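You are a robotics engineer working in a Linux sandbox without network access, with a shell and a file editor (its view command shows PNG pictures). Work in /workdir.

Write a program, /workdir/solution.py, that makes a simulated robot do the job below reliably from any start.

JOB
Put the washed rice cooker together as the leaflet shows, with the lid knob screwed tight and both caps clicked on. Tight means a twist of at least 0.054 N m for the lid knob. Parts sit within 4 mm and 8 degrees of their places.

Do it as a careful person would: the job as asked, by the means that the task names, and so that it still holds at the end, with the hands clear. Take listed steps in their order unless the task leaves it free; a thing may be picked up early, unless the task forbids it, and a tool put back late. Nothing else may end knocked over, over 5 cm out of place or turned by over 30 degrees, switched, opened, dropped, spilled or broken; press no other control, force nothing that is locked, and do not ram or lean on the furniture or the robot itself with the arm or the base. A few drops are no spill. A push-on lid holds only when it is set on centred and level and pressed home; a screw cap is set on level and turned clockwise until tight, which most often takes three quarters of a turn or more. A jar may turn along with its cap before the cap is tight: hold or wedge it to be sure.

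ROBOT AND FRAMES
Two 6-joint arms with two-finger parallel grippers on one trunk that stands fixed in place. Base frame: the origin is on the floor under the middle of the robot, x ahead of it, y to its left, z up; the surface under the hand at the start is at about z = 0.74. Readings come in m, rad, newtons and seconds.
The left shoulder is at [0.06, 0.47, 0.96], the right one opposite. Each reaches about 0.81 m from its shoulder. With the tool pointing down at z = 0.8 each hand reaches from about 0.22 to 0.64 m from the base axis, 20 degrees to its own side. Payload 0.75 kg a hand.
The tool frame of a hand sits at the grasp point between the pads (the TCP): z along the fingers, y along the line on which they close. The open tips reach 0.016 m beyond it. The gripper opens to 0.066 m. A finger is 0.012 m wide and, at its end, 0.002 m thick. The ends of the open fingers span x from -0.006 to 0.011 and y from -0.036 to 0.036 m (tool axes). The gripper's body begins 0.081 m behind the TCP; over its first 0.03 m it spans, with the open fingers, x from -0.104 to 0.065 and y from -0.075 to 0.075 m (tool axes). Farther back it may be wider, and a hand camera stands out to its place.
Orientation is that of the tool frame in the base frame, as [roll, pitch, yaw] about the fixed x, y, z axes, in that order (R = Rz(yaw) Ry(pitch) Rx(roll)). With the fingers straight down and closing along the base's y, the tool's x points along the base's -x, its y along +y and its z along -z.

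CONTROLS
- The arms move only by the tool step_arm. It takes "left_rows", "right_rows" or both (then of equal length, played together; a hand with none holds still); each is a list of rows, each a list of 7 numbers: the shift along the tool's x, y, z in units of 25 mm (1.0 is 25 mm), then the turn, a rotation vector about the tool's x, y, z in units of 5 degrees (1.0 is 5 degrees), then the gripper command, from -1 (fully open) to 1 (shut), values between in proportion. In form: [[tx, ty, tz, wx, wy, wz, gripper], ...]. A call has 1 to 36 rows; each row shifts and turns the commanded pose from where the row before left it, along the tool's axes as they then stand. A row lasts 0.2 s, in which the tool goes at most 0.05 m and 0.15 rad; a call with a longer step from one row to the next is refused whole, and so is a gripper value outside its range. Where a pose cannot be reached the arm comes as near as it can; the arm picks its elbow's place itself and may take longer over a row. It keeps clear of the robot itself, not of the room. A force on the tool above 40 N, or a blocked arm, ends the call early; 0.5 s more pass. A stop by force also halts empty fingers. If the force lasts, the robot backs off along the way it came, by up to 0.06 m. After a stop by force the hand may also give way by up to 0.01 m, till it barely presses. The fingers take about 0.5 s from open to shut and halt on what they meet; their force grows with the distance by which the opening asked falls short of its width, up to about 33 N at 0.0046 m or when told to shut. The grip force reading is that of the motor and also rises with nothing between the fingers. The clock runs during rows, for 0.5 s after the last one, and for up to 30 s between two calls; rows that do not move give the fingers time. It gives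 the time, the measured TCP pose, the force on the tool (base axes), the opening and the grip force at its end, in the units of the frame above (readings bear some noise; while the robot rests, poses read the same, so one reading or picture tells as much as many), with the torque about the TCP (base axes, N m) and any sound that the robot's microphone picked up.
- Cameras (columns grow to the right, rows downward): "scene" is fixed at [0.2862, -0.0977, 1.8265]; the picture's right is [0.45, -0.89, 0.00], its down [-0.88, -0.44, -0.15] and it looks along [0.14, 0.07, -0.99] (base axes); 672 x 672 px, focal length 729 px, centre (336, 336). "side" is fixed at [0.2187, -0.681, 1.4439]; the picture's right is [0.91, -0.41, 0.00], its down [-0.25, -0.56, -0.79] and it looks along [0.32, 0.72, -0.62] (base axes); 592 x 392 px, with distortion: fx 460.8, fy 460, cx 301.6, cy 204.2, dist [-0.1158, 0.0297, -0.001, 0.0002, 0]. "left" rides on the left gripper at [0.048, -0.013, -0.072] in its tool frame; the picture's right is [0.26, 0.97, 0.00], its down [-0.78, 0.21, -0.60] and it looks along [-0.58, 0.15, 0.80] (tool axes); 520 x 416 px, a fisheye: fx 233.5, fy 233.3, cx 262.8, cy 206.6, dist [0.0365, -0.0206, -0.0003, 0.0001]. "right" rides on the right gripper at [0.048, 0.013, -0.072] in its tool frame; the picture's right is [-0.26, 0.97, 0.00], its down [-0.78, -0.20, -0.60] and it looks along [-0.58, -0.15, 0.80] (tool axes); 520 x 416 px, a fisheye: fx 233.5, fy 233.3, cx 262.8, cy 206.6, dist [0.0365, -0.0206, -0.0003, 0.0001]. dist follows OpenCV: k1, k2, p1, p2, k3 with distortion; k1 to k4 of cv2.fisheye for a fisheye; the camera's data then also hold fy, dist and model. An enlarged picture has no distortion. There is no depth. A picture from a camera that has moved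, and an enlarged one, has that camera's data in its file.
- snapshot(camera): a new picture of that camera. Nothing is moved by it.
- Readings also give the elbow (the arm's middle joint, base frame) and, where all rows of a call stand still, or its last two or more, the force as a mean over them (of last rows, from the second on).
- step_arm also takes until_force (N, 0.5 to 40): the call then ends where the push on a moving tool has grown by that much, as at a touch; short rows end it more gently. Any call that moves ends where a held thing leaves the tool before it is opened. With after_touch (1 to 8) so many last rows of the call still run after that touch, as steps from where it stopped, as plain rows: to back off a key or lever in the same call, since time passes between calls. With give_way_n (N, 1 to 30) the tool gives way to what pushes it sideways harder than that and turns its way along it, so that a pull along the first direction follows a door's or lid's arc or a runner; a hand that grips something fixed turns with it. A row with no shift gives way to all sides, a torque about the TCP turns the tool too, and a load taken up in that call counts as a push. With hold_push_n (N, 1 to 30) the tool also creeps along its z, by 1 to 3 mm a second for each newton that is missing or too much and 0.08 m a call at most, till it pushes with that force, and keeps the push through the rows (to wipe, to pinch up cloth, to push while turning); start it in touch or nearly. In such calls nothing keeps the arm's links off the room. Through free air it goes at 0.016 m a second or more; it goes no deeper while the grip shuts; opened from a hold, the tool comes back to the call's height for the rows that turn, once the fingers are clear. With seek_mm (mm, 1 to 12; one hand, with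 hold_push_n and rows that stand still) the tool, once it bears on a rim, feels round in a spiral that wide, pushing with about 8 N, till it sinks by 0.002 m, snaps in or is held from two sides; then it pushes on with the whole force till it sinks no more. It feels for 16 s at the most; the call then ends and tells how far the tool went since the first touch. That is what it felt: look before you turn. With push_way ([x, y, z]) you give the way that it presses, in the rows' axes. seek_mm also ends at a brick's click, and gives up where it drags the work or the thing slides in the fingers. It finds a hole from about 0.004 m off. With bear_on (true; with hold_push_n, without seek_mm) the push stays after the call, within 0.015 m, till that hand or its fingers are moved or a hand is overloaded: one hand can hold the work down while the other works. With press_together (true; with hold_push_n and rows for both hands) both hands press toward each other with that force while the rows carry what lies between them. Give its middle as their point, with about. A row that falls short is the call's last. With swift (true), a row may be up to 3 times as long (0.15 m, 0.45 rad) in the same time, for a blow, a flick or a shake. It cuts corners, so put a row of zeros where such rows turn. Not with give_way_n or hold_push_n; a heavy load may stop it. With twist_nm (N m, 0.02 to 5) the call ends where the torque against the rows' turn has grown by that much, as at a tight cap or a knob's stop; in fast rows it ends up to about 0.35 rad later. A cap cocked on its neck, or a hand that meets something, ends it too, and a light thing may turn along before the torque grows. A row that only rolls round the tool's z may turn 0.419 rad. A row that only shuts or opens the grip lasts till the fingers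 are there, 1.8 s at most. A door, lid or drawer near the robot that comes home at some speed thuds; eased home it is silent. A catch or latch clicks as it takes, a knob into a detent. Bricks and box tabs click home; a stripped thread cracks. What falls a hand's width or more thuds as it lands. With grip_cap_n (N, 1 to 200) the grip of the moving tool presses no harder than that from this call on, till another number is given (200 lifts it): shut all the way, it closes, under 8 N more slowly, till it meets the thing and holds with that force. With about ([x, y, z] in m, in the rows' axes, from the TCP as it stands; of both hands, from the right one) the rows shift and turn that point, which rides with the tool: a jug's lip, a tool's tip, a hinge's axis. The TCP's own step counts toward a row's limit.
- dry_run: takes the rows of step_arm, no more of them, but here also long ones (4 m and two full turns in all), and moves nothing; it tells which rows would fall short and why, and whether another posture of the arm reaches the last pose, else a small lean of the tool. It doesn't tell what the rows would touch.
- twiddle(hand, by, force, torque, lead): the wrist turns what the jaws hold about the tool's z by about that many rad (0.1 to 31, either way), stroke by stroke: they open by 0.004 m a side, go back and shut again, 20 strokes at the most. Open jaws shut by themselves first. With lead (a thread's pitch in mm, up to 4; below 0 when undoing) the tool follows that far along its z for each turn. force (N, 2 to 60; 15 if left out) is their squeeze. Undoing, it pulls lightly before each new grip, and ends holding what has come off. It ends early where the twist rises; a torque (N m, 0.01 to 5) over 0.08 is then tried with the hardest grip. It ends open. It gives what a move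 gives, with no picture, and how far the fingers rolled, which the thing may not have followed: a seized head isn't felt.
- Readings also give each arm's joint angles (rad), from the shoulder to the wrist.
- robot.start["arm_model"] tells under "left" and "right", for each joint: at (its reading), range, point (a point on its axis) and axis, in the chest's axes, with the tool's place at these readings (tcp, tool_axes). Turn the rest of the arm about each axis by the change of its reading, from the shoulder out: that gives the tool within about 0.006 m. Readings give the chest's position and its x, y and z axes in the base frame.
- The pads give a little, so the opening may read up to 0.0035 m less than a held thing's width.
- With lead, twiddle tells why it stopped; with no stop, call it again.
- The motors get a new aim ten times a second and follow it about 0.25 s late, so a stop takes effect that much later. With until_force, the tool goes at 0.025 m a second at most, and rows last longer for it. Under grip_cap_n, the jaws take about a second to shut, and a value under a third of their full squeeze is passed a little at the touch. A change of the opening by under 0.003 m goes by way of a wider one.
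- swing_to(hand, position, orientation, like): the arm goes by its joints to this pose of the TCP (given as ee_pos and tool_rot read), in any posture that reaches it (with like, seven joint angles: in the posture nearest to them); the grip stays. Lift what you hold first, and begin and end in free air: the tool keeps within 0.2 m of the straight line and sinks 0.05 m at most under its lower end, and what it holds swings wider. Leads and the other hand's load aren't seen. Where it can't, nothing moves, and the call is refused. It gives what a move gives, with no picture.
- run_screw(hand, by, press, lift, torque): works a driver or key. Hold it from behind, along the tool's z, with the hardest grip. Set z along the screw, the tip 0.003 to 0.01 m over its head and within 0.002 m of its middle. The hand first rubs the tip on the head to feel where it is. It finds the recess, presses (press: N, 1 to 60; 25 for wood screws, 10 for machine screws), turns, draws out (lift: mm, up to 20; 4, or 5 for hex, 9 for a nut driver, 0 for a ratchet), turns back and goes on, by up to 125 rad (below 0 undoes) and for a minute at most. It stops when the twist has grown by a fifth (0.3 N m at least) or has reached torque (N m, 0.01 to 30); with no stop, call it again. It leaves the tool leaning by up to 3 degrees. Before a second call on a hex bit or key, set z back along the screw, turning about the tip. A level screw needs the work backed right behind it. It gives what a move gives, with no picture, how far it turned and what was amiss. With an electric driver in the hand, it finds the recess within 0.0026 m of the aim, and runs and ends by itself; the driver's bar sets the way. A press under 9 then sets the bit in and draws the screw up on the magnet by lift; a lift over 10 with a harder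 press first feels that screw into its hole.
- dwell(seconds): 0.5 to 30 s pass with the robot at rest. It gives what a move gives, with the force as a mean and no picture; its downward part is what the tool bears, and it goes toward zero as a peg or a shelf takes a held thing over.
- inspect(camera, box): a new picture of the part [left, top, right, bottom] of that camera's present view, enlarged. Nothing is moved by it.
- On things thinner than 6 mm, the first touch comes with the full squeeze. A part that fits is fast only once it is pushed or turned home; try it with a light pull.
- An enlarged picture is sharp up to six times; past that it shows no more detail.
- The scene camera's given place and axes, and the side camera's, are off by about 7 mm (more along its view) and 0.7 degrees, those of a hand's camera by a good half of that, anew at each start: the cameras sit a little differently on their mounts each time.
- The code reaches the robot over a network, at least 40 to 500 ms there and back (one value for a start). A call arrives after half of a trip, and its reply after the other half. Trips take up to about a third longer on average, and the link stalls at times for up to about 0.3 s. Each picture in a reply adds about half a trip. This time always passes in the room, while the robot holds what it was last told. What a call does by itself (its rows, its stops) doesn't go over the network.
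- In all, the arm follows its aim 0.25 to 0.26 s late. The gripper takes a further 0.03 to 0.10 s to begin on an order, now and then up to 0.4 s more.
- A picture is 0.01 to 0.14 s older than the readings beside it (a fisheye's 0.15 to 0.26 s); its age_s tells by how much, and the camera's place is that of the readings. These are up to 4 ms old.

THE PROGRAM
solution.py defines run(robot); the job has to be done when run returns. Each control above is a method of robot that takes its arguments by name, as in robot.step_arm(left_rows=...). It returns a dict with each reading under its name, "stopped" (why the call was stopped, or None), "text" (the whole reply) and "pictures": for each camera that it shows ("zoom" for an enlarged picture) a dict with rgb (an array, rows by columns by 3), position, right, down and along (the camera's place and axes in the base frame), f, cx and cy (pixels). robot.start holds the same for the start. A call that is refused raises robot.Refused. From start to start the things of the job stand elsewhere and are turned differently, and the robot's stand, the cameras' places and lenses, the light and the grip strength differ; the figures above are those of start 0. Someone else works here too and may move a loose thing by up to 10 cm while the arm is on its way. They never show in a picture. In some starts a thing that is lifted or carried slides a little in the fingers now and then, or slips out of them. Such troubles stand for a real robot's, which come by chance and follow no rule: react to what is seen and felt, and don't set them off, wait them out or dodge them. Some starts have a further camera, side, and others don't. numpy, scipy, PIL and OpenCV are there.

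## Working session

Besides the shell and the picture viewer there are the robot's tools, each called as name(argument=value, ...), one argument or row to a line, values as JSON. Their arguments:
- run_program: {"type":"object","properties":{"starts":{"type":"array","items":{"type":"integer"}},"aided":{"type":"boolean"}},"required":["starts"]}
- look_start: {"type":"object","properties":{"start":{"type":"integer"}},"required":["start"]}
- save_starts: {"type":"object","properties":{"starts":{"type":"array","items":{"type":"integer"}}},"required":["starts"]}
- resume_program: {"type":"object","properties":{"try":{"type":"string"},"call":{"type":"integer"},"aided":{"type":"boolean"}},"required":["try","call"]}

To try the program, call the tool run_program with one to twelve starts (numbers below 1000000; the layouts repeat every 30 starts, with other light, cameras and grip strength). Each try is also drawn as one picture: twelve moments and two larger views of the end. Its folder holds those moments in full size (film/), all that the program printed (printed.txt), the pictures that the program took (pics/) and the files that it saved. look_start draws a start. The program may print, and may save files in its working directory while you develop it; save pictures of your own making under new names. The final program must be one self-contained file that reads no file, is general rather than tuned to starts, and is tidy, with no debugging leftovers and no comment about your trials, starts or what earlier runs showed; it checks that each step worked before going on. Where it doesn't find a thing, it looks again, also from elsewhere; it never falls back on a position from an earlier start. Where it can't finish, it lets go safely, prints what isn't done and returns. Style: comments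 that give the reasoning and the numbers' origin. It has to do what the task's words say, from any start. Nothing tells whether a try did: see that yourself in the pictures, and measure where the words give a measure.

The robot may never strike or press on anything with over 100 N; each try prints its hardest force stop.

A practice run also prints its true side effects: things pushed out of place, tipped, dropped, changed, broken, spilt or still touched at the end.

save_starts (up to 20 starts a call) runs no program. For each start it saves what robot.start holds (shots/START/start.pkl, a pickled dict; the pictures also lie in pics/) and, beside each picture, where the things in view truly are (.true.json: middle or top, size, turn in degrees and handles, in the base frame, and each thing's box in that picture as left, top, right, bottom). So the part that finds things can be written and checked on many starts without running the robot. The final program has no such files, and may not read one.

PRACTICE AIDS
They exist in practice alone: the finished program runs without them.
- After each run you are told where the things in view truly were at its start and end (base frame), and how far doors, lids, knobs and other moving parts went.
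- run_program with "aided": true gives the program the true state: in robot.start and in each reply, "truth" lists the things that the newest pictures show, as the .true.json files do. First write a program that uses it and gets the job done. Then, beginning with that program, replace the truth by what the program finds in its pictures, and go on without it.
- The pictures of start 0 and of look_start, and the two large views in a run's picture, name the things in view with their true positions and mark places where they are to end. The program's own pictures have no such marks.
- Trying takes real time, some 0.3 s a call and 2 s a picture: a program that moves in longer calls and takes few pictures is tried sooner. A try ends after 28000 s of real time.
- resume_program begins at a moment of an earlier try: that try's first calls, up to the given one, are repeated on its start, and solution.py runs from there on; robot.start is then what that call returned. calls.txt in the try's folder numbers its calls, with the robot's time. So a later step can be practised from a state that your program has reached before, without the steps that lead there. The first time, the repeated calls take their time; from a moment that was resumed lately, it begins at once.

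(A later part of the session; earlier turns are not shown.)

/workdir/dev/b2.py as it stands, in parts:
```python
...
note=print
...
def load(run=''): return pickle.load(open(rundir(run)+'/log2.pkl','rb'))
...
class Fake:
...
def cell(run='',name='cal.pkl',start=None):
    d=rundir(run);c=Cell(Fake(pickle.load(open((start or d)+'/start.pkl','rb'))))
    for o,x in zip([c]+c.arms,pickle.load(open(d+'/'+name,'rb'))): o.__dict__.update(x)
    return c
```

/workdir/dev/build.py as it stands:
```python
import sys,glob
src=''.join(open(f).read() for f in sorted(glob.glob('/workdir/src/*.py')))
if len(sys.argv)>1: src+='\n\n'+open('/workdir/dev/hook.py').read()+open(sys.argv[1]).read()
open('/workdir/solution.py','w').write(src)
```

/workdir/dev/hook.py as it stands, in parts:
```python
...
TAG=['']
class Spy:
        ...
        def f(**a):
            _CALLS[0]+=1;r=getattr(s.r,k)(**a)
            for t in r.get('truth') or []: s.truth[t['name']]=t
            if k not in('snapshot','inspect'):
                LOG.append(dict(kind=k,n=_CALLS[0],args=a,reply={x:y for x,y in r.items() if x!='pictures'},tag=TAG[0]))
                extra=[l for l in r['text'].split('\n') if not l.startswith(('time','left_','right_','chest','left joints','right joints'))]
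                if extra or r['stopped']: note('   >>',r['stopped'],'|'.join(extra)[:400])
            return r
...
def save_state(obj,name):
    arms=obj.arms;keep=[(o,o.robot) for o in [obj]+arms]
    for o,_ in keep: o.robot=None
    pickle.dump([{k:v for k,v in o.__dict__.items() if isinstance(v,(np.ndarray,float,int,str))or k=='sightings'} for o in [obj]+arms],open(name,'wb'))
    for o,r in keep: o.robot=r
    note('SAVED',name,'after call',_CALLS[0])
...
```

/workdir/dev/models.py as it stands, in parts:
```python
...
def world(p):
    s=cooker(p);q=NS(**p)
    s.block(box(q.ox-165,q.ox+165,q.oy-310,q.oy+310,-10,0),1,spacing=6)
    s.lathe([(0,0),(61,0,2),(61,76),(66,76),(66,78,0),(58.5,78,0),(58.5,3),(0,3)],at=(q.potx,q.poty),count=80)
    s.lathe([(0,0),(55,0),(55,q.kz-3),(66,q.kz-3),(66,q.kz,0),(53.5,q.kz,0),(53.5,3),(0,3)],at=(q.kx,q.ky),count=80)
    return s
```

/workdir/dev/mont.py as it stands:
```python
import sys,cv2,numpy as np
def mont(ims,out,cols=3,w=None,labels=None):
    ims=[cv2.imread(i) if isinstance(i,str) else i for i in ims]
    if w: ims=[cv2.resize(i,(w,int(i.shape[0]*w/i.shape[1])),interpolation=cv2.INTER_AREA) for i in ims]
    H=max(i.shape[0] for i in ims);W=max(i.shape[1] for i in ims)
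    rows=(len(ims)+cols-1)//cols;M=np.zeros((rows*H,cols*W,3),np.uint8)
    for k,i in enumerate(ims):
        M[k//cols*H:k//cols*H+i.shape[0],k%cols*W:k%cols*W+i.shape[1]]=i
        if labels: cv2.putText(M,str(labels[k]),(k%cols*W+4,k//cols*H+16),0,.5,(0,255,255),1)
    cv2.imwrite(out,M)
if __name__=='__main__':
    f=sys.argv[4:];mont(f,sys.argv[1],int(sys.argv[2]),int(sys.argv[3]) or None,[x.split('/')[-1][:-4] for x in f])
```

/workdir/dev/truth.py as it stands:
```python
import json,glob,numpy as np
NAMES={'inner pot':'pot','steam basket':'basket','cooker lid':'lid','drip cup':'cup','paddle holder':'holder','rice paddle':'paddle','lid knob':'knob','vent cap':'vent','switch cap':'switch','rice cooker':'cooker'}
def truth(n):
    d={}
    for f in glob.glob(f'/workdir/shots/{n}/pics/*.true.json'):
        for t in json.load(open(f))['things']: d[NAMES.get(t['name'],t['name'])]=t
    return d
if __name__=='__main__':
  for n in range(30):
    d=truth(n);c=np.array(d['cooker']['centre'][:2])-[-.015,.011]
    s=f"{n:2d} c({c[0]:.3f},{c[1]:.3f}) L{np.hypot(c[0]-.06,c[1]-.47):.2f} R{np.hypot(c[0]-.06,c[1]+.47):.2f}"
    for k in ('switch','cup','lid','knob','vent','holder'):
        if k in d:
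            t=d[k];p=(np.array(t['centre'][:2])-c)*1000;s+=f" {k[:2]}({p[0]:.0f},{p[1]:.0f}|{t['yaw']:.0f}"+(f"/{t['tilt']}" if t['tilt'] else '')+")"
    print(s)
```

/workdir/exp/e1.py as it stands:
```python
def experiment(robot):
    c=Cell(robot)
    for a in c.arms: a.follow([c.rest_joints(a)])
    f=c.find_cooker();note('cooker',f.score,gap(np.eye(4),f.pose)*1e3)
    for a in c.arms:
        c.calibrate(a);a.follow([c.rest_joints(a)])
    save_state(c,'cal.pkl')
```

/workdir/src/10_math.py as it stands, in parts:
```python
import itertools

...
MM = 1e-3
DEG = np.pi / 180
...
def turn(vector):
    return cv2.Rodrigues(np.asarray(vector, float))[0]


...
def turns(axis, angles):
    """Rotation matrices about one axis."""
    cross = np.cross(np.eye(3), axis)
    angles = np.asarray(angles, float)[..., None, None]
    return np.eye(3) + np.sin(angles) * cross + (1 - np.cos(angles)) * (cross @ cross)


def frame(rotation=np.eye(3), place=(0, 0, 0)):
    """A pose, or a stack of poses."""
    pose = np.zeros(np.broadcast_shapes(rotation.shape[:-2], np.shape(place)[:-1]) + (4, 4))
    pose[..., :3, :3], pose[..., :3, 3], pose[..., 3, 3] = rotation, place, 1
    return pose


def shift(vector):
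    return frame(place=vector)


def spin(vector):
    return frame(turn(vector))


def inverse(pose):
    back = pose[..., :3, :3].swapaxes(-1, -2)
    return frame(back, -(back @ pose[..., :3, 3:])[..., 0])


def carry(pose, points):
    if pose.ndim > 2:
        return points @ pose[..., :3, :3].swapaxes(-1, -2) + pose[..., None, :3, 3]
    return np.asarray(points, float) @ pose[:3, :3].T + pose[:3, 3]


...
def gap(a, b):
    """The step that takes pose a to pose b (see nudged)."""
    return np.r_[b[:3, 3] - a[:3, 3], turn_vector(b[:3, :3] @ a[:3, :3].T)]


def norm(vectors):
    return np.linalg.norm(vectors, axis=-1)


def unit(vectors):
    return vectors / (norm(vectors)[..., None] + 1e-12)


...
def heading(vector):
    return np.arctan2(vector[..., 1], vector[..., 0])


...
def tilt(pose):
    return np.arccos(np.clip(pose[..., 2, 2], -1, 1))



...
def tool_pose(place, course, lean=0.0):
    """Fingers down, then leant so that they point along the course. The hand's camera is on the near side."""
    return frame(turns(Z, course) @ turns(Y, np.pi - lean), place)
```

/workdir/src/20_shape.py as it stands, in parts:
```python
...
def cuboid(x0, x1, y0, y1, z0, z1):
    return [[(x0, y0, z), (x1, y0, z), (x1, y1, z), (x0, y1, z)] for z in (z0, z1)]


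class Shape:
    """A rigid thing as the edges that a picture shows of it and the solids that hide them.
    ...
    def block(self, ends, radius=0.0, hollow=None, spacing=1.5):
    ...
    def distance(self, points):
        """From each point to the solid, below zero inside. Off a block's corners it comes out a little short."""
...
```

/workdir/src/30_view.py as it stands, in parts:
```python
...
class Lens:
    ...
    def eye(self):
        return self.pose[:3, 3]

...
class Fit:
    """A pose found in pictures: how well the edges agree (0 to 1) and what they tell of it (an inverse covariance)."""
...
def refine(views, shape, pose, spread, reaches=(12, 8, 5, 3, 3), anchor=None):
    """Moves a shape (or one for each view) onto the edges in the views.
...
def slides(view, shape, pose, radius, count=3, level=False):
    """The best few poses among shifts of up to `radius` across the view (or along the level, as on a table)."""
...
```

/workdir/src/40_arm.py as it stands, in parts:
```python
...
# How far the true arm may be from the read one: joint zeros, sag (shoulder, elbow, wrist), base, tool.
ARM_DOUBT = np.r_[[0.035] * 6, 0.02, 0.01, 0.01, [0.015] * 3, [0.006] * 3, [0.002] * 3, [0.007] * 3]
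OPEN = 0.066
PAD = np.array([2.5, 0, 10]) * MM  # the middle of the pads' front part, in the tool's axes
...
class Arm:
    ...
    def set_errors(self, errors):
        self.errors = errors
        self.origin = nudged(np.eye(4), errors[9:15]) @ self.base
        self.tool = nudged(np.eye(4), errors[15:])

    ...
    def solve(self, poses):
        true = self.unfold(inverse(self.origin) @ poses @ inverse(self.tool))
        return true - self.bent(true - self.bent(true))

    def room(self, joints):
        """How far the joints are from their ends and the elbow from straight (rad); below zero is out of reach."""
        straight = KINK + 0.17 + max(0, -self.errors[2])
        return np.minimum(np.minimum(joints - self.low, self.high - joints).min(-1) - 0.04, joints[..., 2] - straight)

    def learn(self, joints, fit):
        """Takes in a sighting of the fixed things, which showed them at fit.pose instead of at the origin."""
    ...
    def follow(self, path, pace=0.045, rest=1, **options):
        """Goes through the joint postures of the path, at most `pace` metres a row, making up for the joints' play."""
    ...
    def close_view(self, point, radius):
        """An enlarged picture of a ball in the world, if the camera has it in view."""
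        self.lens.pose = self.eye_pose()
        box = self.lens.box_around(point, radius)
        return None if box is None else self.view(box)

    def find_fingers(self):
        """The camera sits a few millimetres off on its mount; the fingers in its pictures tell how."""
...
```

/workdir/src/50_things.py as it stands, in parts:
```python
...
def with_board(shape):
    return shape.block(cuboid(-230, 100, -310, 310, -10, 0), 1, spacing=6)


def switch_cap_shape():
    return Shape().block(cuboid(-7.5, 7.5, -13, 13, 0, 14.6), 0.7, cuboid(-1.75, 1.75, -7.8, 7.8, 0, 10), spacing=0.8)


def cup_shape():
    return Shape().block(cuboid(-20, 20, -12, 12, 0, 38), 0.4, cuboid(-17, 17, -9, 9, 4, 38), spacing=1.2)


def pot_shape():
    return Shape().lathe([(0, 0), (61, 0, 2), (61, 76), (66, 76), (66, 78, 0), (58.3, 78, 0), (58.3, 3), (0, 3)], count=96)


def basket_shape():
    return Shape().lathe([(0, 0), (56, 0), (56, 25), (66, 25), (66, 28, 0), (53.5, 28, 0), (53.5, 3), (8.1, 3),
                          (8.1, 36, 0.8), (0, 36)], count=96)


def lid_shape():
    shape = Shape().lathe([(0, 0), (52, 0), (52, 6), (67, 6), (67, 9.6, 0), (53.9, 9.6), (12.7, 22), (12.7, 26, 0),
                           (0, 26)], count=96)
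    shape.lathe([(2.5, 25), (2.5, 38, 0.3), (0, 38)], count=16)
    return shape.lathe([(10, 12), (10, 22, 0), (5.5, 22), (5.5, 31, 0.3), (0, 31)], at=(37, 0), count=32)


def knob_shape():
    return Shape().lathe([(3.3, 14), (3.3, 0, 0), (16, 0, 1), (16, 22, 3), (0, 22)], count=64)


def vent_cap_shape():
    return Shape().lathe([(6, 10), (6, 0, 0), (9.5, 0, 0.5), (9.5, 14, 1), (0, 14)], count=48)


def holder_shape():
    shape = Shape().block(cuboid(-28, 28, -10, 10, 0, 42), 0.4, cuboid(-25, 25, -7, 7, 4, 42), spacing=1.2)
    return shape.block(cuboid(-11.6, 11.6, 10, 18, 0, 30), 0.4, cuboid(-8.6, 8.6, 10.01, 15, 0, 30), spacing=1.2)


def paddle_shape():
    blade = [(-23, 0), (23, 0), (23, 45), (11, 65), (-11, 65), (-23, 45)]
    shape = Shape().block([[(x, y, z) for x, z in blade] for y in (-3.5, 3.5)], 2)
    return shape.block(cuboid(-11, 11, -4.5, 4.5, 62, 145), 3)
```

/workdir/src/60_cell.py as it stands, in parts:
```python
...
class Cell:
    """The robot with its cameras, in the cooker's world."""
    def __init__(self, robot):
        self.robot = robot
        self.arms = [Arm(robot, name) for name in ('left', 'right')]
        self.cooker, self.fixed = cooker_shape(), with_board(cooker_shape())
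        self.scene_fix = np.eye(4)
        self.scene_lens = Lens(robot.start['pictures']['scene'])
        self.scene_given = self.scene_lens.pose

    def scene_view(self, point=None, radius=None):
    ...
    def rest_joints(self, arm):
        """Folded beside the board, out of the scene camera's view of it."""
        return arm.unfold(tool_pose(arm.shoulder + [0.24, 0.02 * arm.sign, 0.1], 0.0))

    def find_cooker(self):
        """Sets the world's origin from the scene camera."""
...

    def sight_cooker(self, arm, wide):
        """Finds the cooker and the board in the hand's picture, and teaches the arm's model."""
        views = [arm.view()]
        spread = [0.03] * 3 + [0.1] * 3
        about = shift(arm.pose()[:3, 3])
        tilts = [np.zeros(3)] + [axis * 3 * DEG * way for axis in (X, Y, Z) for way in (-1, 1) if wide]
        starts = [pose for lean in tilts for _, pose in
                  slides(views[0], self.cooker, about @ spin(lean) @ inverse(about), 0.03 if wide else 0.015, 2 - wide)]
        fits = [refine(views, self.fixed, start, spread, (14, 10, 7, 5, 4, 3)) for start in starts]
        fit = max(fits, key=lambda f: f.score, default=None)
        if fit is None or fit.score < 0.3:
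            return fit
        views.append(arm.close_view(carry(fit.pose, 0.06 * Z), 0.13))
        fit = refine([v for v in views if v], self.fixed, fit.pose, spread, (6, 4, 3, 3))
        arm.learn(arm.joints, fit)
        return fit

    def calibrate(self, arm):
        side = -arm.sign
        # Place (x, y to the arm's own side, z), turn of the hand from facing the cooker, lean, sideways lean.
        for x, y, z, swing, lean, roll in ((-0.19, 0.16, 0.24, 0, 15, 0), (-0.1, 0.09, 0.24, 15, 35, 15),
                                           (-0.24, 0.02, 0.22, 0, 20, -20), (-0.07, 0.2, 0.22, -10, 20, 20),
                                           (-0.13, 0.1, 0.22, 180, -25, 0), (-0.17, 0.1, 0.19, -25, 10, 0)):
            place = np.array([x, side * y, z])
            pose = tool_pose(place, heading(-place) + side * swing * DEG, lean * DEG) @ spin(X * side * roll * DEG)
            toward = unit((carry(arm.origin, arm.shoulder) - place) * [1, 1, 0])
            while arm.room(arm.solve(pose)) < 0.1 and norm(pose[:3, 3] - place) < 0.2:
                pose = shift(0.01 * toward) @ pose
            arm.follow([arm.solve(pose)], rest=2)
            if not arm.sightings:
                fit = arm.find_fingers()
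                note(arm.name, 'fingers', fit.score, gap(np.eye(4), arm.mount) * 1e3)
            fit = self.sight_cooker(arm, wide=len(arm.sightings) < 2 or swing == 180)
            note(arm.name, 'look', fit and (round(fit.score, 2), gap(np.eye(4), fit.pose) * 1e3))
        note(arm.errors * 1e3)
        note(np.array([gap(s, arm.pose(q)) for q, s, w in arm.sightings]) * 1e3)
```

View /workdir/v/a.png

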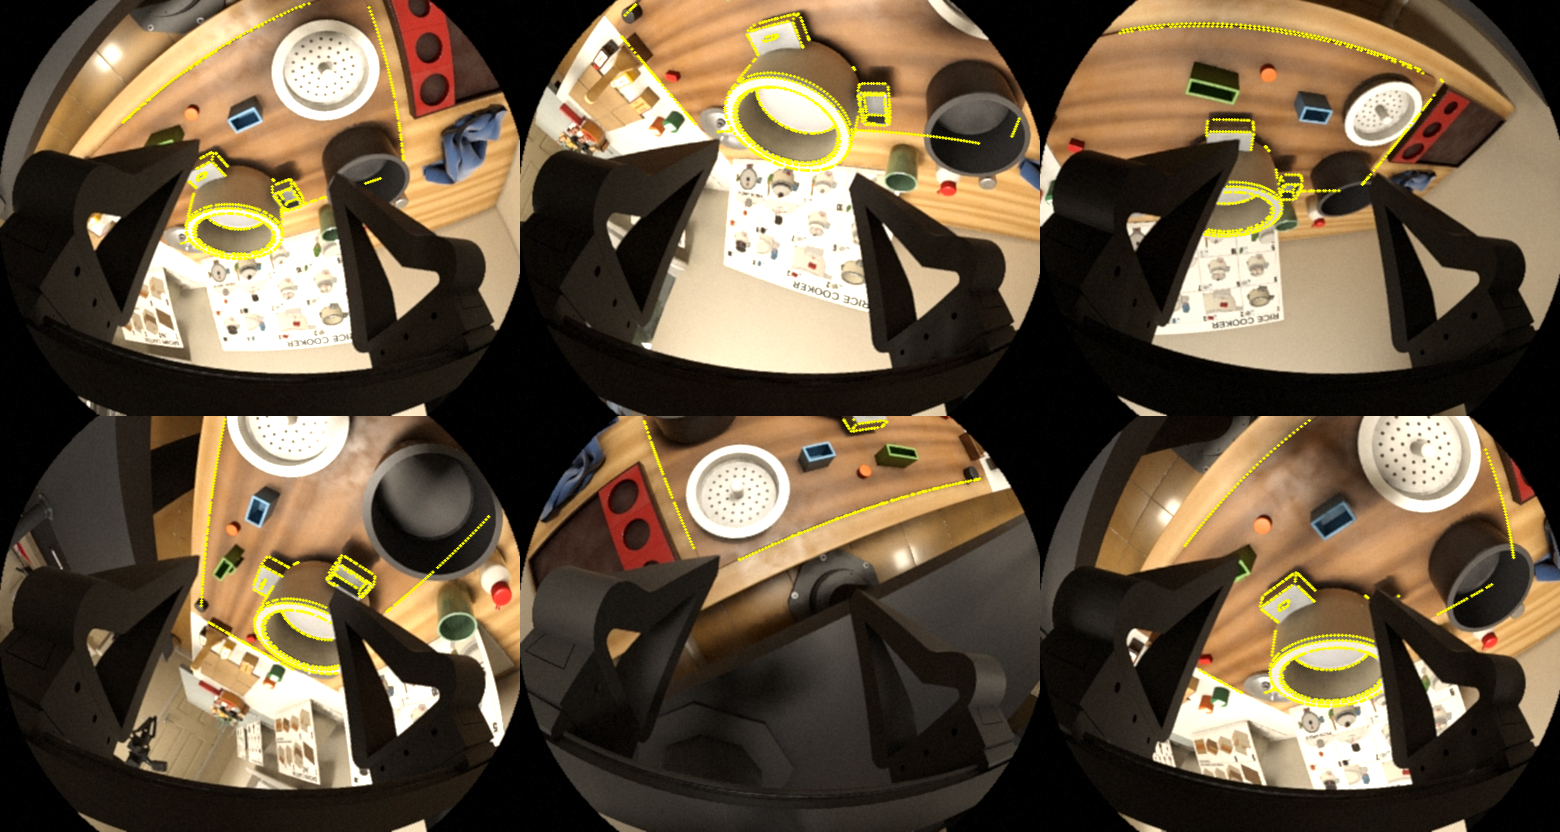

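```bash
cd /workdir; cat > src/55_room.py <<'E'


# ---------------------------------------------------------------- keeping clear

class Thing:
    """A shape at a pose in the world."""

    def __init__(self, name, shape, pose=None):
        self.name, self.shape, self.pose = name, shape, pose
        self.low, self.high = shape.skin.min(0), shape.skin.max(0)
        self.middle = (self.low + self.high) / 2
        self.radius = norm(shape.skin - self.middle).max()

    def at(self, pose):
        twin = copy.copy(self)
        twin.pose = pose
        return twin

    @property
    def centre(self):
        return carry(self.pose, self.middle)


def finger_points():
    """Points on the finger on the +y side when shut, from its cross-sections (z; x from, to; y from, to)."""
    sections = np.array([(16, -2.4, 7.3, 0, 2), (0, -8, 11.5, 1.6, 9), (-20, -15, 19, 3.5, 19), (-38, -22, 31, 5.3, 29),
                         (-52, -29, 32, 6, 30), (-81, -20, 20, 7, 30)])
    points = []
    for z in (16, 13, 10, 6, 2, -2, -7, -12, -18, -24, -31, -38, -45, -52, -62, -72):
        x0, x1, y0, y1 = (np.interp(-z, -sections[:, 0], column) for column in sections.T[1:])
        points += [(x, y, z) for x in np.linspace(x0, x1, 3 if z > -10 else 4) for y in (y0, y1)]
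        points += [(x, (y0 + y1) / 2, z) for x in (x0, x1) if z < -10]
    return np.array(points) * MM


FINGER = finger_points()
# The rest of the hand as balls (x, y, z, radius): rails, motor, wrist, the bracket at the back, and the camera.
PALM = np.array([(x, y, -94, 18) for x in (-5, 5) for y in range(-60, 61, 20)] +
                [(-12, 0, -120, 38), (-8, 0, -160, 38), (0, 0, -200, 42)] +
                [(x, y, -122, 24) for x in (-55, -78, -100) for y in (-10, 10)] +
                [(x, y, z, 14) for x, z in ((50, -76), (52, -96), (32, -92)) for y in (-14, 0, 14)]) * MM


def hand_balls(opening, load=None):
    """The hand, and what it holds (a thing posed in the tool's axes), as rows of x, y, z and radius."""
    points = [(FINGER + Y * opening / 2) * [1, side, 1] for side in (-1, 1)]
    if load is not None:
        points.append(carry(load.pose, load.shape.skin))
    return np.vstack([np.pad(np.vstack(points), ((0, 0), (0, 1))), PALM])


def clearance(poses, balls, things, enough=0.03):
    """For each of a stack of poses, the least distance of the balls from the things, up to `enough`."""
    points = carry(poses, balls[:, :3])
    radii = np.broadcast_to(balls[:, 3], points.shape[:2])
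    least = np.full(points.shape[:2], enough)
    extent = (norm(balls[:, :3]) + balls[:, 3]).max()
    for thing in things:
        if (norm(poses[:, :3, 3] - thing.centre) < thing.radius + extent + enough).any():
            local = carry(inverse(thing.pose), points)
            near = np.maximum(thing.low - local, local - thing.high).max(-1) - radii < least
            if near.any():
                least[near] = np.minimum(least[near], thing.shape.distance(local[near]) - radii[near])
    return least.min(1)
E
sed -i 's/^import itertools/import copy\nimport itertools/' src/10_math.py
python3 - <<'E'
s=open('/workdir/src/60_cell.py').read()
i=s.index("    def sight_cooker")
s=s[:i]+'''    def sight_cooker(self, arm, wide):
        """Finds the cooker and the board in the hand's pictures, and teaches the arm's model."""
        view = arm.view()
        spread = [0.03] * 3 + [0.1] * 3
        about = shift(arm.pose()[:3, 3])
        tilts = [np.zeros(3)] + [axis * 4 * DEG * way for axis in (X, Y, Z) for way in (-1, 1) if wide]
        starts = [pose for lean in tilts for _, pose in
                  slides(view, self.cooker, about @ spin(lean) @ inverse(about), 0.035 if wide else 0.02, 2 - wide)]
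        fits = [refine([view], self.cooker, start, spread, (12, 8, 6, 4, 3)) for start in starts]
        fit = max(fits, key=lambda f: f.score, default=None)
        close = fit and fit.score > 0.25 and arm.close_view(carry(fit.pose, 0.06 * Z), 0.125)
        if not close:
            return None
        # The board's edges run beside the table's, so they come in only when the cooker alone has said where they are.
        fit = refine([close], self.cooker, fit.pose, spread, (12, 8, 6, 4, 3))
        fit = refine([close, view], self.fixed, fit.pose, spread, (4, 3, 3))
        if fit.score < 0.3:
            return None
        arm.learn(arm.joints, fit)
        return fit

    def calibrate(self, arm, looks=5):
        """Looks at the cooker from postures that differ as much as they can."""
        course = heading(-carry(arm.origin, arm.shoulder))
        sight = unit(np.array([-0.15, 0, 1]))  # from the camera, clear of the fingers
        poses = np.array([tool_pose(0.06 * Z, course + swing * DEG, lean * DEG) @ spin(X * roll * DEG) @
                          shift(-arm.camera[:3, 3] - sight * away)
                          for swing in range(-150, 181, 30) for lean in (-35, -15, 10, 30, 45) for roll in (-20, 0, 20)
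                          for away in (0.25, 0.3)])
        joints = arm.solve(poses)
        # Until the arm is known it may be 3 cm off; the paddle stands 0.147 m high.
        lowest = carry(poses, hand_balls(OPEN)[:, :3])[..., 2].min(1)
        joints = joints[(arm.room(joints) > 0.15) & (lowest > 0.185) & (abs(joints[:, 3]) < 1.3)]
        chosen = joints[norm(joints[:, 3:] - [0, 0.9, 0]).argmin()]
        arm.follow([chosen], rest=2)
        fit = arm.find_fingers()
        note(arm.name, 'fingers', fit.score, gap(np.eye(4), arm.mount) * 1e3, len(joints))
        apart = np.full(len(joints), np.inf)
        for _ in range(2 * looks):
            fit = self.sight_cooker(arm, wide=len(arm.sightings) < 3)
            note(arm.name, 'look', chosen, fit and (round(fit.score, 2), gap(np.eye(4), fit.pose) * 1e3))
            if len(arm.sightings) >= looks:
                break
            apart = np.minimum(apart, norm((joints - chosen) * [2, 2, 1, 1, 1, 0.4]))
            chosen = joints[apart.argmax()]
            self.travel(arm, chosen)
        note(arm.errors * 1e3)
        note(np.array([gap(s, arm.pose(q)) for q, s, w in arm.sightings]) * 1e3)

    def obstacles(self, *without):
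        return [t for t in self.things.values() if t.pose is not None and t.name not in without]

    def travel(self, arm, goal, load=None, pace=0.045, rest=2):
        """Goes through free air to a posture, by way of raised postures where the direct way is too tight."""
        things, balls = self.obstacles(load and load.name), hand_balls(max(arm.opening, arm.width), load)
        ends = np.array([arm.joints, goal])

        def raised(joints, height):
            pose = shift(Z * height) @ arm.pose(joints)
            inward = unit((carry(arm.origin, arm.shoulder) - pose[:3, 3]) * [1, 1, 0])
            options = arm.solve(shift(np.arange(0, 0.2, 0.01)[:, None] * inward) @ pose)
            return options[(arm.room(options) > 0).argmax()]

        def worth(way):
            path = np.vstack([np.linspace(a, b, int(abs(b - a).max() / 0.04) + 2) for a, b in zip(way, way[1:])])
            poses = arm.pose(path)
            free = clearance(poses, balls, things)
            # Near its ends the way needn't be freer than they are.
            need = np.minimum(*[free[i] + 0.25 * norm(poses[:, :3, 3] - poses[i, :3, 3]) - 2 * MM for i in (0, -1)])
            return (free - np.minimum(need, 0.025)).min()

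        best = -np.inf, None
        for first, last in ((0, 0), (0.04, 0.04), (0.1, 0.04), (0.04, 0.1), (0.1, 0.1), (0.18, 0.1), (0.1, 0.18), (0.2, 0.2)):
            way = [ends[0], raised(ends[0], first), raised(ends[1], last), ends[1]] if first else list(ends)
            best = max(best, (worth(way), way), key=lambda b: b[0])
            if best[0] >= 0:
                break
        return arm.follow(best[1][1:], pace=pace, rest=rest)
'''
s=s.replace("""        self.scene_fix = np.eye(4)
""","""        self.things = {'cooker': Thing('cooker', self.cooker, np.eye(4)),
                       'board': Thing('board', with_board(Shape()), np.eye(4)),
                       'table': Thing('table', Shape().block(cuboid(-800, 800, -900, 900, -60, -10), spacing=0), np.eye(4)),
                       'unknown': Thing('unknown', Shape().block(cuboid(-300, 200, -400, 400, 0, 150), spacing=0), np.eye(4))}
        self.scene_fix = np.eye(4)
""")
open('/workdir/src/60_cell.py','w').write(s)
s=open('/workdir/src/40_arm.py').read()
s=s.replace("ARM_DOUBT = np.r_[[0.035] * 6,","ARM_DOUBT = np.r_[0.03, 0.02, 0.02, 0.07, 0.03, 0.03,")
open('/workdir/src/40_arm.py','w').write(s)
E
python3 dev/build.py exp/e1.py; cat > t1.py <<'E'
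exec(open('dev/b2.py').read())
c=cell()
class Stop(Exception): pass
for a in c.arms:
    a.follow=lambda p,**k:(setattr(a,'joints',p[-1]),print('go',len(p),p[-1],a.pose(p[-1])[:3,3]*1e3))
    a.find_fingers=lambda:Fit(0,0,0,0);a.sightings=[]
    c.sight_cooker=lambda arm,wide:arm.sightings.append((arm.joints,np.eye(4),0))
    t=time.time();import builtins;note=lambda *a:None;c.calibrate(a);print(time.time()-t)
E
python3 t1.py
```

```text
go 1 [ 0.7  0.2  1.6  0.1  0.8 -0. ] [-71.4  82.8 256.7]
go 1 [ 0.2  0.8  0.8  0.9  1.6 -2. ] [ 52.8 153.8 215.5]
go 3 [ 1.2  0.8  0.8 -0.6  1.6 -2. ] [-138.3  -61.1  226.7]
go 1 [ 1.   0.7  0.7 -0.3  1.6  2.3] [-93.9 -11.8 264.2]
go 1 [0.3 0.7 0.9 0.7 1.5 2. ] [ 22.7 140.8 234.1]
0.06143689155578613
go 1 [ 0.9  0.6  1.  -0.1  0.9 -0. ] [-39.5 -68.4 217.8]
go 3 [ 1.4  1.   0.6 -1.   1.5  1.1] [-162.7    9.3  215.8]
go 1 [ 1.   0.3  1.6 -0.3  0.5  2.9] [-110.4 -103.9  226.9]
go 1 [ 0.9  0.3  1.6 -0.1  0.6 -2.8] [ -98.4 -103.   234.8]
go 3 [ 0.5  0.5  1.4  0.8  0.9 -1.7] [  -9.3 -162.7  215.8]
0.0648951530456543
```

```bash
cd /workdir; cat > src/70_plan.py <<'E'


# ---------------------------------------------------------------- parts and the ways to take them

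class Part(Thing):
    """A loose part: where it belongs, how far it slides in there, and the ways to take it.

    `order` is its symmetry about z (24 for a round part). A hold is (point, closing axis, width, cost) in the
    part's axes and mm; the hand may come to it from any side around the closing axis.
    """

    def __init__(self, name, shape, home, depth, order, holds, rests=()):
        super().__init__(name, shape)
        self.home, self.depth, self.order = shift(np.array(home) * MM), depth * MM, order
        self.rests = [np.eye(3)] + [turn(axis * 90 * DEG) for axis in rests]
        grasps, widths, costs = [], [], []
        for point, axis, width, cost in holds:
            for way, angle in itertools.product((1, -1), np.arange(-180, 180, 7.5) * DEG):
                along = turns(axis, angle) @ -Z
                axes = np.column_stack([np.cross(way * axis, along), way * axis, along])
                grasp = frame(axes, np.array(point) * MM - axes @ PAD)
                free = [clearance(grasp[None], hand_balls(opening), [self.at(np.eye(4))])[0]
                        for opening in (width * MM, min(width * MM + 0.012, OPEN))]
                if free[0] > -1.6 * MM and free[1] > 2 * MM and (rests or abs(angle) < 92 * DEG):
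                    grasps.append(grasp), widths.append(width * MM), costs.append(cost)
        # Row i holds grasp i at each of the turns under which the part looks the same.
        self.grasps = frame(turns(Z, np.arange(order) * 2 * np.pi / order)) @ np.array(grasps)[:, None]
        self.widths, self.costs = np.array(widths), np.array(costs, float)

    def resting(self, rotation, place):
        """The pose in which it lies on the board, so turned, with its middle over that place."""
        centre = rotation @ self.middle
        return frame(rotation, [place[0] - centre[0], place[1] - centre[1], -(self.shape.skin @ rotation[2]).min()])


def around(count):
    return turns(Z, np.arange(count) * np.pi / count) @ Y


def make_parts():
    """In the leaflet's order."""
    return [
        Part('switch cap', switch_cap_shape(), (-96.3, 0, 42.4), 10, 2,
             [((0, 0, 9.5), Y, 26, 0), ((0, 0, 9.5), X, 15, 0), ((0, 0, 7.3), Y, 26, 1)], rests=(X, Y, -Y, 2 * X)),
        Part('drip cup', cup_shape(), (0, 100.9, 50), 16, 2,
             [((0, 0, 29), X, 40, 0), ((0, 0, 29), Y, 24, 0), ((-11, 0, 30), Y, 24, 0.5), ((11, 0, 30), Y, 24, 0.5),
              ((0, 10.5, 32), Y, 3, 2), ((-8, 10.5, 32), Y, 3, 2.5), ((8, 10.5, 32), Y, 3, 2.5)], rests=(X, -X, Y)),
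        Part('inner pot', pot_shape(), (0, 0, 49.5), 56, 24, [((0, 62, 70), Y, 8, 0)]),
        Part('steam basket', basket_shape(), (0, 0, 102.5), 25, 24, [((0, 0, 28), Y, 16.2, 0)]),
        Part('lid', lid_shape(), (0, 0, 124.5), 8, 1, [((0, 0, 33), axis, 5, 0) for axis in around(12)]),
        Part('lid knob', knob_shape(), (0, 0, 150.5), 12, 24, [((0, 0, 13), Y, 32, 0)], rests=(Y, 2 * Y)),
        Part('vent cap', vent_cap_shape(), (37, 0, 146.5), 10, 24, [((0, 0, 9), Y, 19, 0)], rests=(Y, 2 * Y)),
        Part('paddle holder', holder_shape(), (0, -100.3, 50), 29, 1,
             [((0, -1, 32), X, 56, 0.5), ((0, 0, 37), Y, 20, 0.5), ((-19, 0, 33), Y, 20, 0.5), ((19, 0, 33), Y, 20, 0.5),
              ((0, -8.5, 36), Y, 3, 2), ((-15, -8.5, 36), Y, 3, 2.5)], rests=(X, Y, -Y)),
        Part('paddle', paddle_shape(), (0, -100.3, 54), 39, 2, [((0, 0, 125), Y, 9, 0), ((0, 0, 125), X, 22, 0.5)]),
    ]


# ---------------------------------------------------------------- planning

PICK_GAP, DROP_GAP = 0.016, 0.006  # how much wider than a part the fingers open to take it, and to let it go
MOVE_COST = 6.0  # of laying a part down on the way, against the costs of awkward grasps (about 1 each)


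class Choices:
    """What each grasp of a part at one pose costs one arm; infinite where it is out of reach or would hit something."""

    def __init__(self, arm, part, pose, taking, rise):
        self.arm, self.part, self.pose, self.taking, self.rise = arm, part, pose, taking, rise
        self.tools = pose @ part.grasps
        self.cost = np.full(self.tools.shape[:2], np.inf)
        lean = np.pi - tilt(self.tools)
        able = lean < 95 * DEG
        joints = arm.solve(self.tools[able])
        room = np.minimum(arm.room(joints), arm.room(arm.solve(shift(Z * rise) @ self.tools[able])))
        cost = ((lean[able] / (45 * DEG)) ** 2 + (np.maximum(0.4 - room, 0) / 0.25) ** 2 +
                (joints[:, 3] / 1.8) ** 2 + (joints[:, 5] / 2.6) ** 4)
        self.cost[able] = np.where(room > 0, cost, np.inf)
        self.cost += part.costs[:, None] / 2
        self.checked = np.isinf(self.cost)

    def check(self, row, things):
        """Adds what tight room costs for one row of grasps."""
        todo = ~self.checked[row]
        opening = min(self.part.widths[row] + (PICK_GAP if self.taking else DROP_GAP), OPEN)
        lifts = shift(np.array([0, 0.012, self.rise])[:, None] * Z)
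        poses = (lifts[:, None] @ self.tools[row, todo]).reshape(-1, 4, 4)
        free = clearance(poses, hand_balls(opening), things, 0.01).reshape(3, -1).min(0)
        self.cost[row, todo] += np.where(free > 0.8 * MM, (np.maximum(6 * MM - free, 0) / (4 * MM)) ** 2, np.inf)
        self.checked[row] = True


class Move:
    """One arm takes a part with one grasp and sets it down."""

    def __init__(self, take, put, row):
        self.arm, self.width, self.row = take.arm, take.part.widths[row], row
        self.grasp = take.part.grasps[row, take.cost[row].argmin()]
        self.pick, self.drop = take.tools[row, take.cost[row].argmin()], put.tools[row, put.cost[row].argmin()]
        self.goal = self.drop @ inverse(self.grasp)


def cheapest(stations, things, most=3):
    """The cheapest chain of moves from the first station to the last, by way of any others.

    A station is a list of (taking, putting) choices, one pair for each arm. Room is checked only for the
    grasps that the cheapest chain would use, until that chain has none left unchecked.
    """
    costs = np.array([[[c.cost.min(1) for c in pair] for pair in station] for station in stations])
    while True:
        take, put = (costs[:, :, k].reshape(len(stations), -1) for k in (0, 1))
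        reached, steps, best = np.r_[0, np.full(len(stations) - 1, np.inf)], [], (np.inf, 0)
        for count in range(1, most + 1):
            held = reached[:, None] + take
            laid = held.min(0) + put
            steps.append((held.argmin(0), laid.argmin(1)))
            reached = laid.min(1) + MOVE_COST
            best = min(best, (reached[-1], count))
            reached[-1] = np.inf
        if np.isinf(best[0]):
            return []
        chain, end = [], len(stations) - 1
        for sources, grasps in steps[best[1] - 1::-1]:
            chain.insert(0, (sources[grasps[end]], end, *divmod(grasps[end], costs.shape[-1])))
            end = chain[0][0]
        fresh = [(station, arm, k, row) for *ends, arm, row in chain for k, station in enumerate(ends)
                 if not stations[station][arm][k].checked[row].all()]
        if not fresh:
            return [Move(stations[a][arm][0], stations[b][arm][1], row) for a, b, arm, row in chain]
        for station, arm, k, row in fresh:
            stations[station][arm][k].check(row, things)
            costs[station, arm, k, row] = stations[station][arm][k].cost[row].min()


def free_spots(part, things, count=5):
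    """Places on the board, well apart, with the most room around them and near the middle between the arms."""
    grid = np.array([(x, y, 0.012) for x in np.arange(-0.21, 0.08, 0.01) for y in np.arange(-0.29, 0.29, 0.01)])
    reach = norm(part.shape.skin[:, :2] - part.middle[:2]).max()
    standing = [t for t in things if t.name not in ('board', 'table')]
    column = np.array([(0, 0, z, 0) for z in (0, 0.02, 0.04)])
    free = clearance(shift(grid), column, standing, 0.15) - reach
    on_board = np.minimum(grid[:, 0] + 0.23, 0.1 - grid[:, 0]).clip(None, 0.31 - abs(grid[:, 1])) > 0.8 * reach + 0.008
    worth = np.where(on_board & (free > 8 * MM), np.minimum(free, 0.05) - 0.12 * norm(grid[:, :2] - [-0.17, 0]), -np.inf)
    spots = []
    while len(spots) < count and np.isfinite(worth.max()):
        spots.append(grid[worth.argmax()])
        worth[norm(grid - spots[-1]) < 0.07] = -np.inf
    return spots


def plan(arms, part, things, goal=None):
    """The moves that bring a part home, directly or by laying it on the board to turn it or hand it over."""

    def station(pose, rise):
        return [[Choices(arm, part, pose, taking, rise) for taking in (True, False)] for arm in arms]

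    first = station(part.pose, 0.04)
    last = station(part.home if goal is None else goal, part.depth + 0.01)
    moves = cheapest([first, last], things, most=1)
    if moves:
        return moves
    yaws = turns(Z, np.arange(24 // part.order) * 15 * DEG)
    rests = part.rests if tilt(part.pose) > 120 * DEG else part.rests[:1]
    between_ = [station(part.resting(yaw @ rest, spot), 0.03) for spot in free_spots(part, things) for rest in rests
                for yaw in (yaws if rest[2, 2] > 0.9 else turns(Z, np.arange(12) * 30 * DEG))]
    return cheapest([first] + between_ + [last], things)
E
cat > dev/sim.py <<'E'
exec(open('/workdir/dev/b2.py').read())
from truth import truth
LONG={'pot':'inner pot','basket':'steam basket','lid':'lid','cup':'drip cup','holder':'paddle holder','paddle':'paddle','knob':'lid knob','vent':'vent cap','switch':'switch cap'}
PARTS=make_parts()
def true_pose(part,t,c):
    R=turns(Z,(t['yaw']+90)*DEG);tl=t['tilt']*DEG
    if t['tilt']==90: R=R@turn((X if part.name=='paddle holder' else Y)*tl)
    elif t['tilt']>5: R=turn(Y*tl*(1 if part.name=='lid' else -1))@R
    return frame(R,np.array(t['centre'])-c-R@part.middle)
def layout(n):
    d=truth(n);c=np.r_[np.array(d['cooker']['centre'][:2])-[-.015,.011],.75]
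    ce=Cell(Fake(pickle.load(open(f'/workdir/shots/{n}/start.pkl','rb'))));del ce.things['unknown']
    for a in ce.arms: a.base=shift(-c);a.set_errors(a.errors)
    for p in PARTS:
        k=[k for k in LONG if LONG[k]==p.name][0];ce.things[p.name]=p.at(true_pose(p,d[k],c))
    ce.things['stand']=Thing('stand',Shape().block(cuboid(-28,28,-11,11,0,32)),shift([-.16,-.276,0]))
    return ce
def desc(m):
    f=lambda T:'%d@%d'%((np.pi-tilt(T))/DEG,heading(T[:3,2])/DEG)
    return f"{m.arm.name[0].upper()}w{m.width*1e3:.0f}:{f(m.pick)}>{f(m.drop)}"
if __name__=='__main__':
    print([(p.name,p.grasps.shape[:2]) for p in PARTS])
    for n in [int(a) for a in sys.argv[1:]] or range(30):
        ce=layout(n);s=f'{n}';t=time.time()
        for p in PARTS:
            p=ce.things[p.name];ms=plan(ce.arms,p,ce.obstacles(p.name));s+=f' |{p.name.split()[-1][:3]} '+(' '.join(desc(m) for m in ms) or 'NONE');p.pose=p.home
        print(s,'%.0fs'%(time.time()-t),flush=True)
E
time python3 dev/sim.py 0 4 8 21 23
```

```text
Traceback (most recent call last):
  File "/workdir/dev/sim.py", line 4, in <module>
    PARTS=make_parts()
  File "/workdir/src/70_plan.py", line 50, in make_parts
    Part('lid', lid_shape(), (0, 0, 124.5), 8, 1, [((0, 0, 33), axis, 5, 0) for axis in around(12)]),
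    ~~~~^^^^^^^^^^^^^^^^^^^^^^^^^^^^^^^^^^^^^^^^^^^^^^^^^^^^^^^^^^^^^^^^^^^^^^^^^^^^^^^^^^^^^^^^^^^^
  File "/workdir/src/70_plan.py", line 27, in __init__
    self.grasps = frame(turns(Z, np.arange(order) * 2 * np.pi / order)) @ np.array(grasps)[:, None]
                  ~~~~~~~~~~~~~~~~~~~~~~~~~~~~~~~~~~~~~~~~~~~~~~~~~~~~~~^~~~~~~~~~~~~~~~~~~~~~~~~~~
ValueError: matmul: Input operand 1 has a mismatch in its core dimension 0, with gufunc signature (n?,k),(k,m?)->(n?,m?) (size 0 is different from 4)

real	0m2.180s
user	0m2.264s
sys	0m0.051s
```

```bash
cd /workdir; sed -i 's/if free\[0\] > -1.6 \* MM and free\[1\] > 2 \* MM/if free[0] > -1.6 * MM and free[1] > 0.5 * MM/; s/((0, 0, 33), axis, 5, 0)/((0, 0, 34), axis, 5, 0)/' src/70_plan.py; cat >> dev/hook.py <<'E'
TN={'lid':'cooker lid','paddle':'rice paddle'}
def set_truth(c,robot,parts):
    T=robot.truth;ck=np.r_[np.array(T['rice cooker']['centre'][:2])-[-.015,.011],.75];c.things.pop('unknown',0)
    for part in parts:
        t=T[TN.get(part.name,part.name)]
        R=turns(Z,(t['yaw']+90)*DEG);tl=t['tilt']*DEG
        if t['tilt']==90: R=R@turn((X if part.name=='paddle holder' else Y)*tl)
        elif t['tilt']>5: R=turn(Y*tl*(1 if part.name=='lid' else -1))@R
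        part.pose=frame(R,np.array(t['centre'])-ck-R@part.middle);c.things[part.name]=part
    c.things['stand']=Thing('stand',Shape().block(cuboid(-28,28,-11,11,0,32)),shift([-.16,-.276,0]))
def begin(robot):
    c=Cell(robot)
    for a in c.arms: a.follow([c.rest_joints(a)])
    f=c.find_cooker();note('cooker',f.score,gap(np.eye(4),f.pose)*1e3)
    for a in c.arms:
        c.calibrate(a);c.travel(a,c.rest_joints(a))
    return c
E
cat > exp/e2.py <<'E'
def experiment(robot):
    c=begin(robot);save_state(c,'cal.pkl')
    parts=make_parts();set_truth(c,robot,parts);T=c.things
    L,R=c.arms
    def looks(a,tag,P,rad,away,n):
        TAG[0]=tag
        ps=np.array([tool_pose(P,co*DEG,le*DEG)@shift(-a.camera[:3,3]-unit(np.array(si))*away) for co in range(-180,180,15) for le in (-30,-10,10,25,40,50,60,70,80) for si in ([-.15,0,1],[-.6,0,1],[.15,0,1])])
        q=a.solve(ps);ok=(a.room(q)>.05)&(abs(q[:,3])<1.7);ps,q=ps[ok],q[ok]
        ok=clearance(ps,hand_balls(OPEN),c.obstacles())>.012;ps,q=ps[ok],q[ok]
        if not len(q): note('none',tag);return
        d=unit((ps@a.camera)[:,:3,3]-P);k=d[:,2].argmin();ap=np.full(len(q),9.)
        for i in range(n):
            c.travel(a,q[k]);a.view();a.close_view(P,rad);note(tag,d[k]*100)
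            ap=np.minimum(ap,norm(d-d[k]));k=ap.argmax()
    looks(L,'blade',np.array([-.096,0,.047]),.025,.15,3)
    looks(L,'cooker',np.array([0,0,.08]),.09,.2,2)
    looks(L,'basket',T['steam basket'].centre,.08,.17,3)
    looks(L,'pot',T['inner pot'].centre,.09,.2,2)
    looks(L,'vent',T['vent cap'].centre,.02,.13,3)
    c.travel(L,c.rest_joints(L))
    looks(R,'lid',T['lid'].centre,.075,.15,4)
    looks(R,'knob',T['lid knob'].centre,.028,.13,3)
    looks(R,'paddle',T['paddle'].centre,.09,.18,4)
    c.travel(R,c.rest_joints(R))
    TAG[0]='scene'
    for k in ('lid','paddle'): c.scene_view(T[k].centre,.085)
    pickle.dump({k:t.pose for k,t in T.items()},open('poses.pkl','wb'))
E
python3 dev/build.py exp/e2.py; time python3 dev/sim.py 0 4 8 21 23
```

```text
[('switch cap', (288, 2)), ('drip cup', (436, 2)), ('inner pot', (24, 24)), ('steam basket', (34, 24)), ('lid', (329, 1)), ('lid knob', (96, 24)), ('vent cap', (96, 24)), ('paddle holder', (216, 1)), ('paddle', (100, 2))]
0 |cap Lw26:7@161>82@0 |cup Lw40:0@0>0@0 |pot Lw8:7@-15>7@14 |bas Lw16:14@14>14@-45 |lid Rw5:41@3>52@75 Lw5:14@-135>14@-29 |kno Rw32:45@6>45@44 |cap Rw19:14@161>14@104 Lw19:29@-15>29@0 |hol Rw56:14@-168>14@90 |pad Rw9:29@0>29@0 2s
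4 |cap Rw26:14@71>14@0 |cup Lw40:14@-84>14@-90 |pot Lw8:22@-29>22@-75 |bas Lw16:22@-90>22@-45 |lid Rw5:22@44>22@44 |kno Rw32:29@-21>29@45 |cap NONE |hol Rw56:14@74>14@90 |pad Rw9:22@0>22@0 3s
8 |cap Rw15:14@84>14@60 Lw26:29@-30>29@0 |cup Lw40:59@-52>59@-90 |pot Lw8:45@0>45@-60 |bas Lw16:45@44>45@-45 |lid Rw5:52@-9>52@59 |kno Lw32:45@5>45@-45 |cap NONE |hol Rw56:52@7>52@90 |pad Rw9:45@0>45@0 2s
21 |cap Lw26:14@-24>14@0 |cup Lw40:22@-138>22@-90 |pot Lw8:22@-15>22@-75 |bas Lw16:29@-75>29@-30 |lid NONE |kno Lw32:29@-99>29@-30 |cap NONE |hol Lw20:67@-91>67@0 |pad Rw9:67@0>67@0 1s
23 |cap Rw26:22@150>22@0 |cup Lw40:0@0>0@0 |pot Lw8:7@-15>7@14 |bas Lw16:14@14>14@-45 |lid Rw5:22@49>22@-30 Rw5:52@105>52@29 |kno Lw32:37@-68>37@-45 |cap Lw19:29@-103>29@0 |hol Rw56:22@-15>22@90 |pad Rw9:29@0>29@0 1s
real	0m11.734s
user	0m11.769s
sys	0m0.069s
```

run_program(
  starts=[23],
  aided=true,
)

```text
start 23: the program ran to its end; ended at 269 s after 130 calls; force stops 0; side effects: none; picture: runs/011_start23/film.png
truly, at the start (base frame, m): inner pot middle [0.536, 0.279, 0.789], turned -90.0 degrees; steam basket middle [0.369, 0.279, 0.768], turned -90.0 degrees; cooker lid middle [0.604, -0.162, 0.769], turned 65.0 degrees; drip cup middle [0.376, 0.161, 0.769], turned -2.0 degrees; paddle holder middle [0.351, 0.029, 0.771], turned 164.0 degrees; rice paddle middle [0.356, -0.222, 0.824], turned -90.0 degrees; lid knob middle [0.294, -0.169, 0.761], turned -173.0 degrees; vent cap middle [0.338, 0.094, 0.757], turned 16.0 degrees; switch cap middle [0.442, -0.192, 0.757], turned 60.0 degrees; rice cooker middle [0.501, 0.065, 0.802], turned -90.0 degrees; walnut board middle [0.451, 0.054, 0.761], turned -90.0 degrees; tamari flask middle [0.316,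 -0.355, 0.756], turned -87.0 degrees; mirin flask middle [0.391, -0.355, 0.756], turned -94.0 degrees; starch packet middle [0.471, -0.353, 0.758], turned -85.0 degrees; green teacup middle [0.674, 0.189, 0.773], turned -90.0 degrees; sesame tin middle [0.556, -0.31, 0.759], turned -82.0 degrees
truly, at the end (base frame, m): inner pot middle [0.536, 0.279, 0.789], turned -90.0 degrees; steam basket middle [0.369, 0.279, 0.768], turned -90.0 degrees; cooker lid middle [0.604, -0.162, 0.769], turned 65.0 degrees; drip cup middle [0.376, 0.161, 0.769], turned -2.0 degrees; paddle holder middle [0.351, 0.029, 0.771], turned 164.0 degrees; rice paddle middle [0.356, -0.222, 0.824], turned -90.0 degrees; lid knob middle [0.294, -0.169, 0.761], turned -173.0 degrees; vent cap middle [0.386, 0.118, 0.757], turned 6.0 degrees; switch cap middle [0.442, -0.192, 0.757], turned 60.0 degrees; tamari flask middle [0.316, -0.355, 0.756], turned -87.0 degrees; brown carton left bottom flap middle [0.336, -0.525, 0.748], turned to 0.0 degrees (shut 90.0, open 0.0); dinner tray middle [0.394, 0.534, 0.749], turned -90.0 degrees; mirin flask middle [0.391, -0.355, 0.756], turned -94.0 degrees; brown carton front bottom flap middle [0.332, -0.555, 0.742], turned to 0.0 degrees (shut 90.0, open 0.0); brown carton left wall middle [0.416, -0.525, 0.748], turned to 2.0 degrees (shut 90.0, open 0.0); brown carton middle [0.416, -0.555, 0.742], turned -90.0 degrees
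truly, parts that move: brown carton left bottom flap turns from 90 (shut) to 0 (open) degrees: 0 at the start, 0 to 0 on the way, 0 at the end; brown carton front bottom flap turns from 90 (shut) to 0 (open) degrees: 0 at the start, 0 to 0 on the way, 0 at the end; brown carton left wall turns from 90 (shut) to 0 (open) degrees: 2 at the start, 2 to 2 on the way, 2 at the end; brown carton left top flap turns from 90 (shut) to 0 (open) degrees: 0 at the start, 0 to 0 on the way, 0 at the end
```

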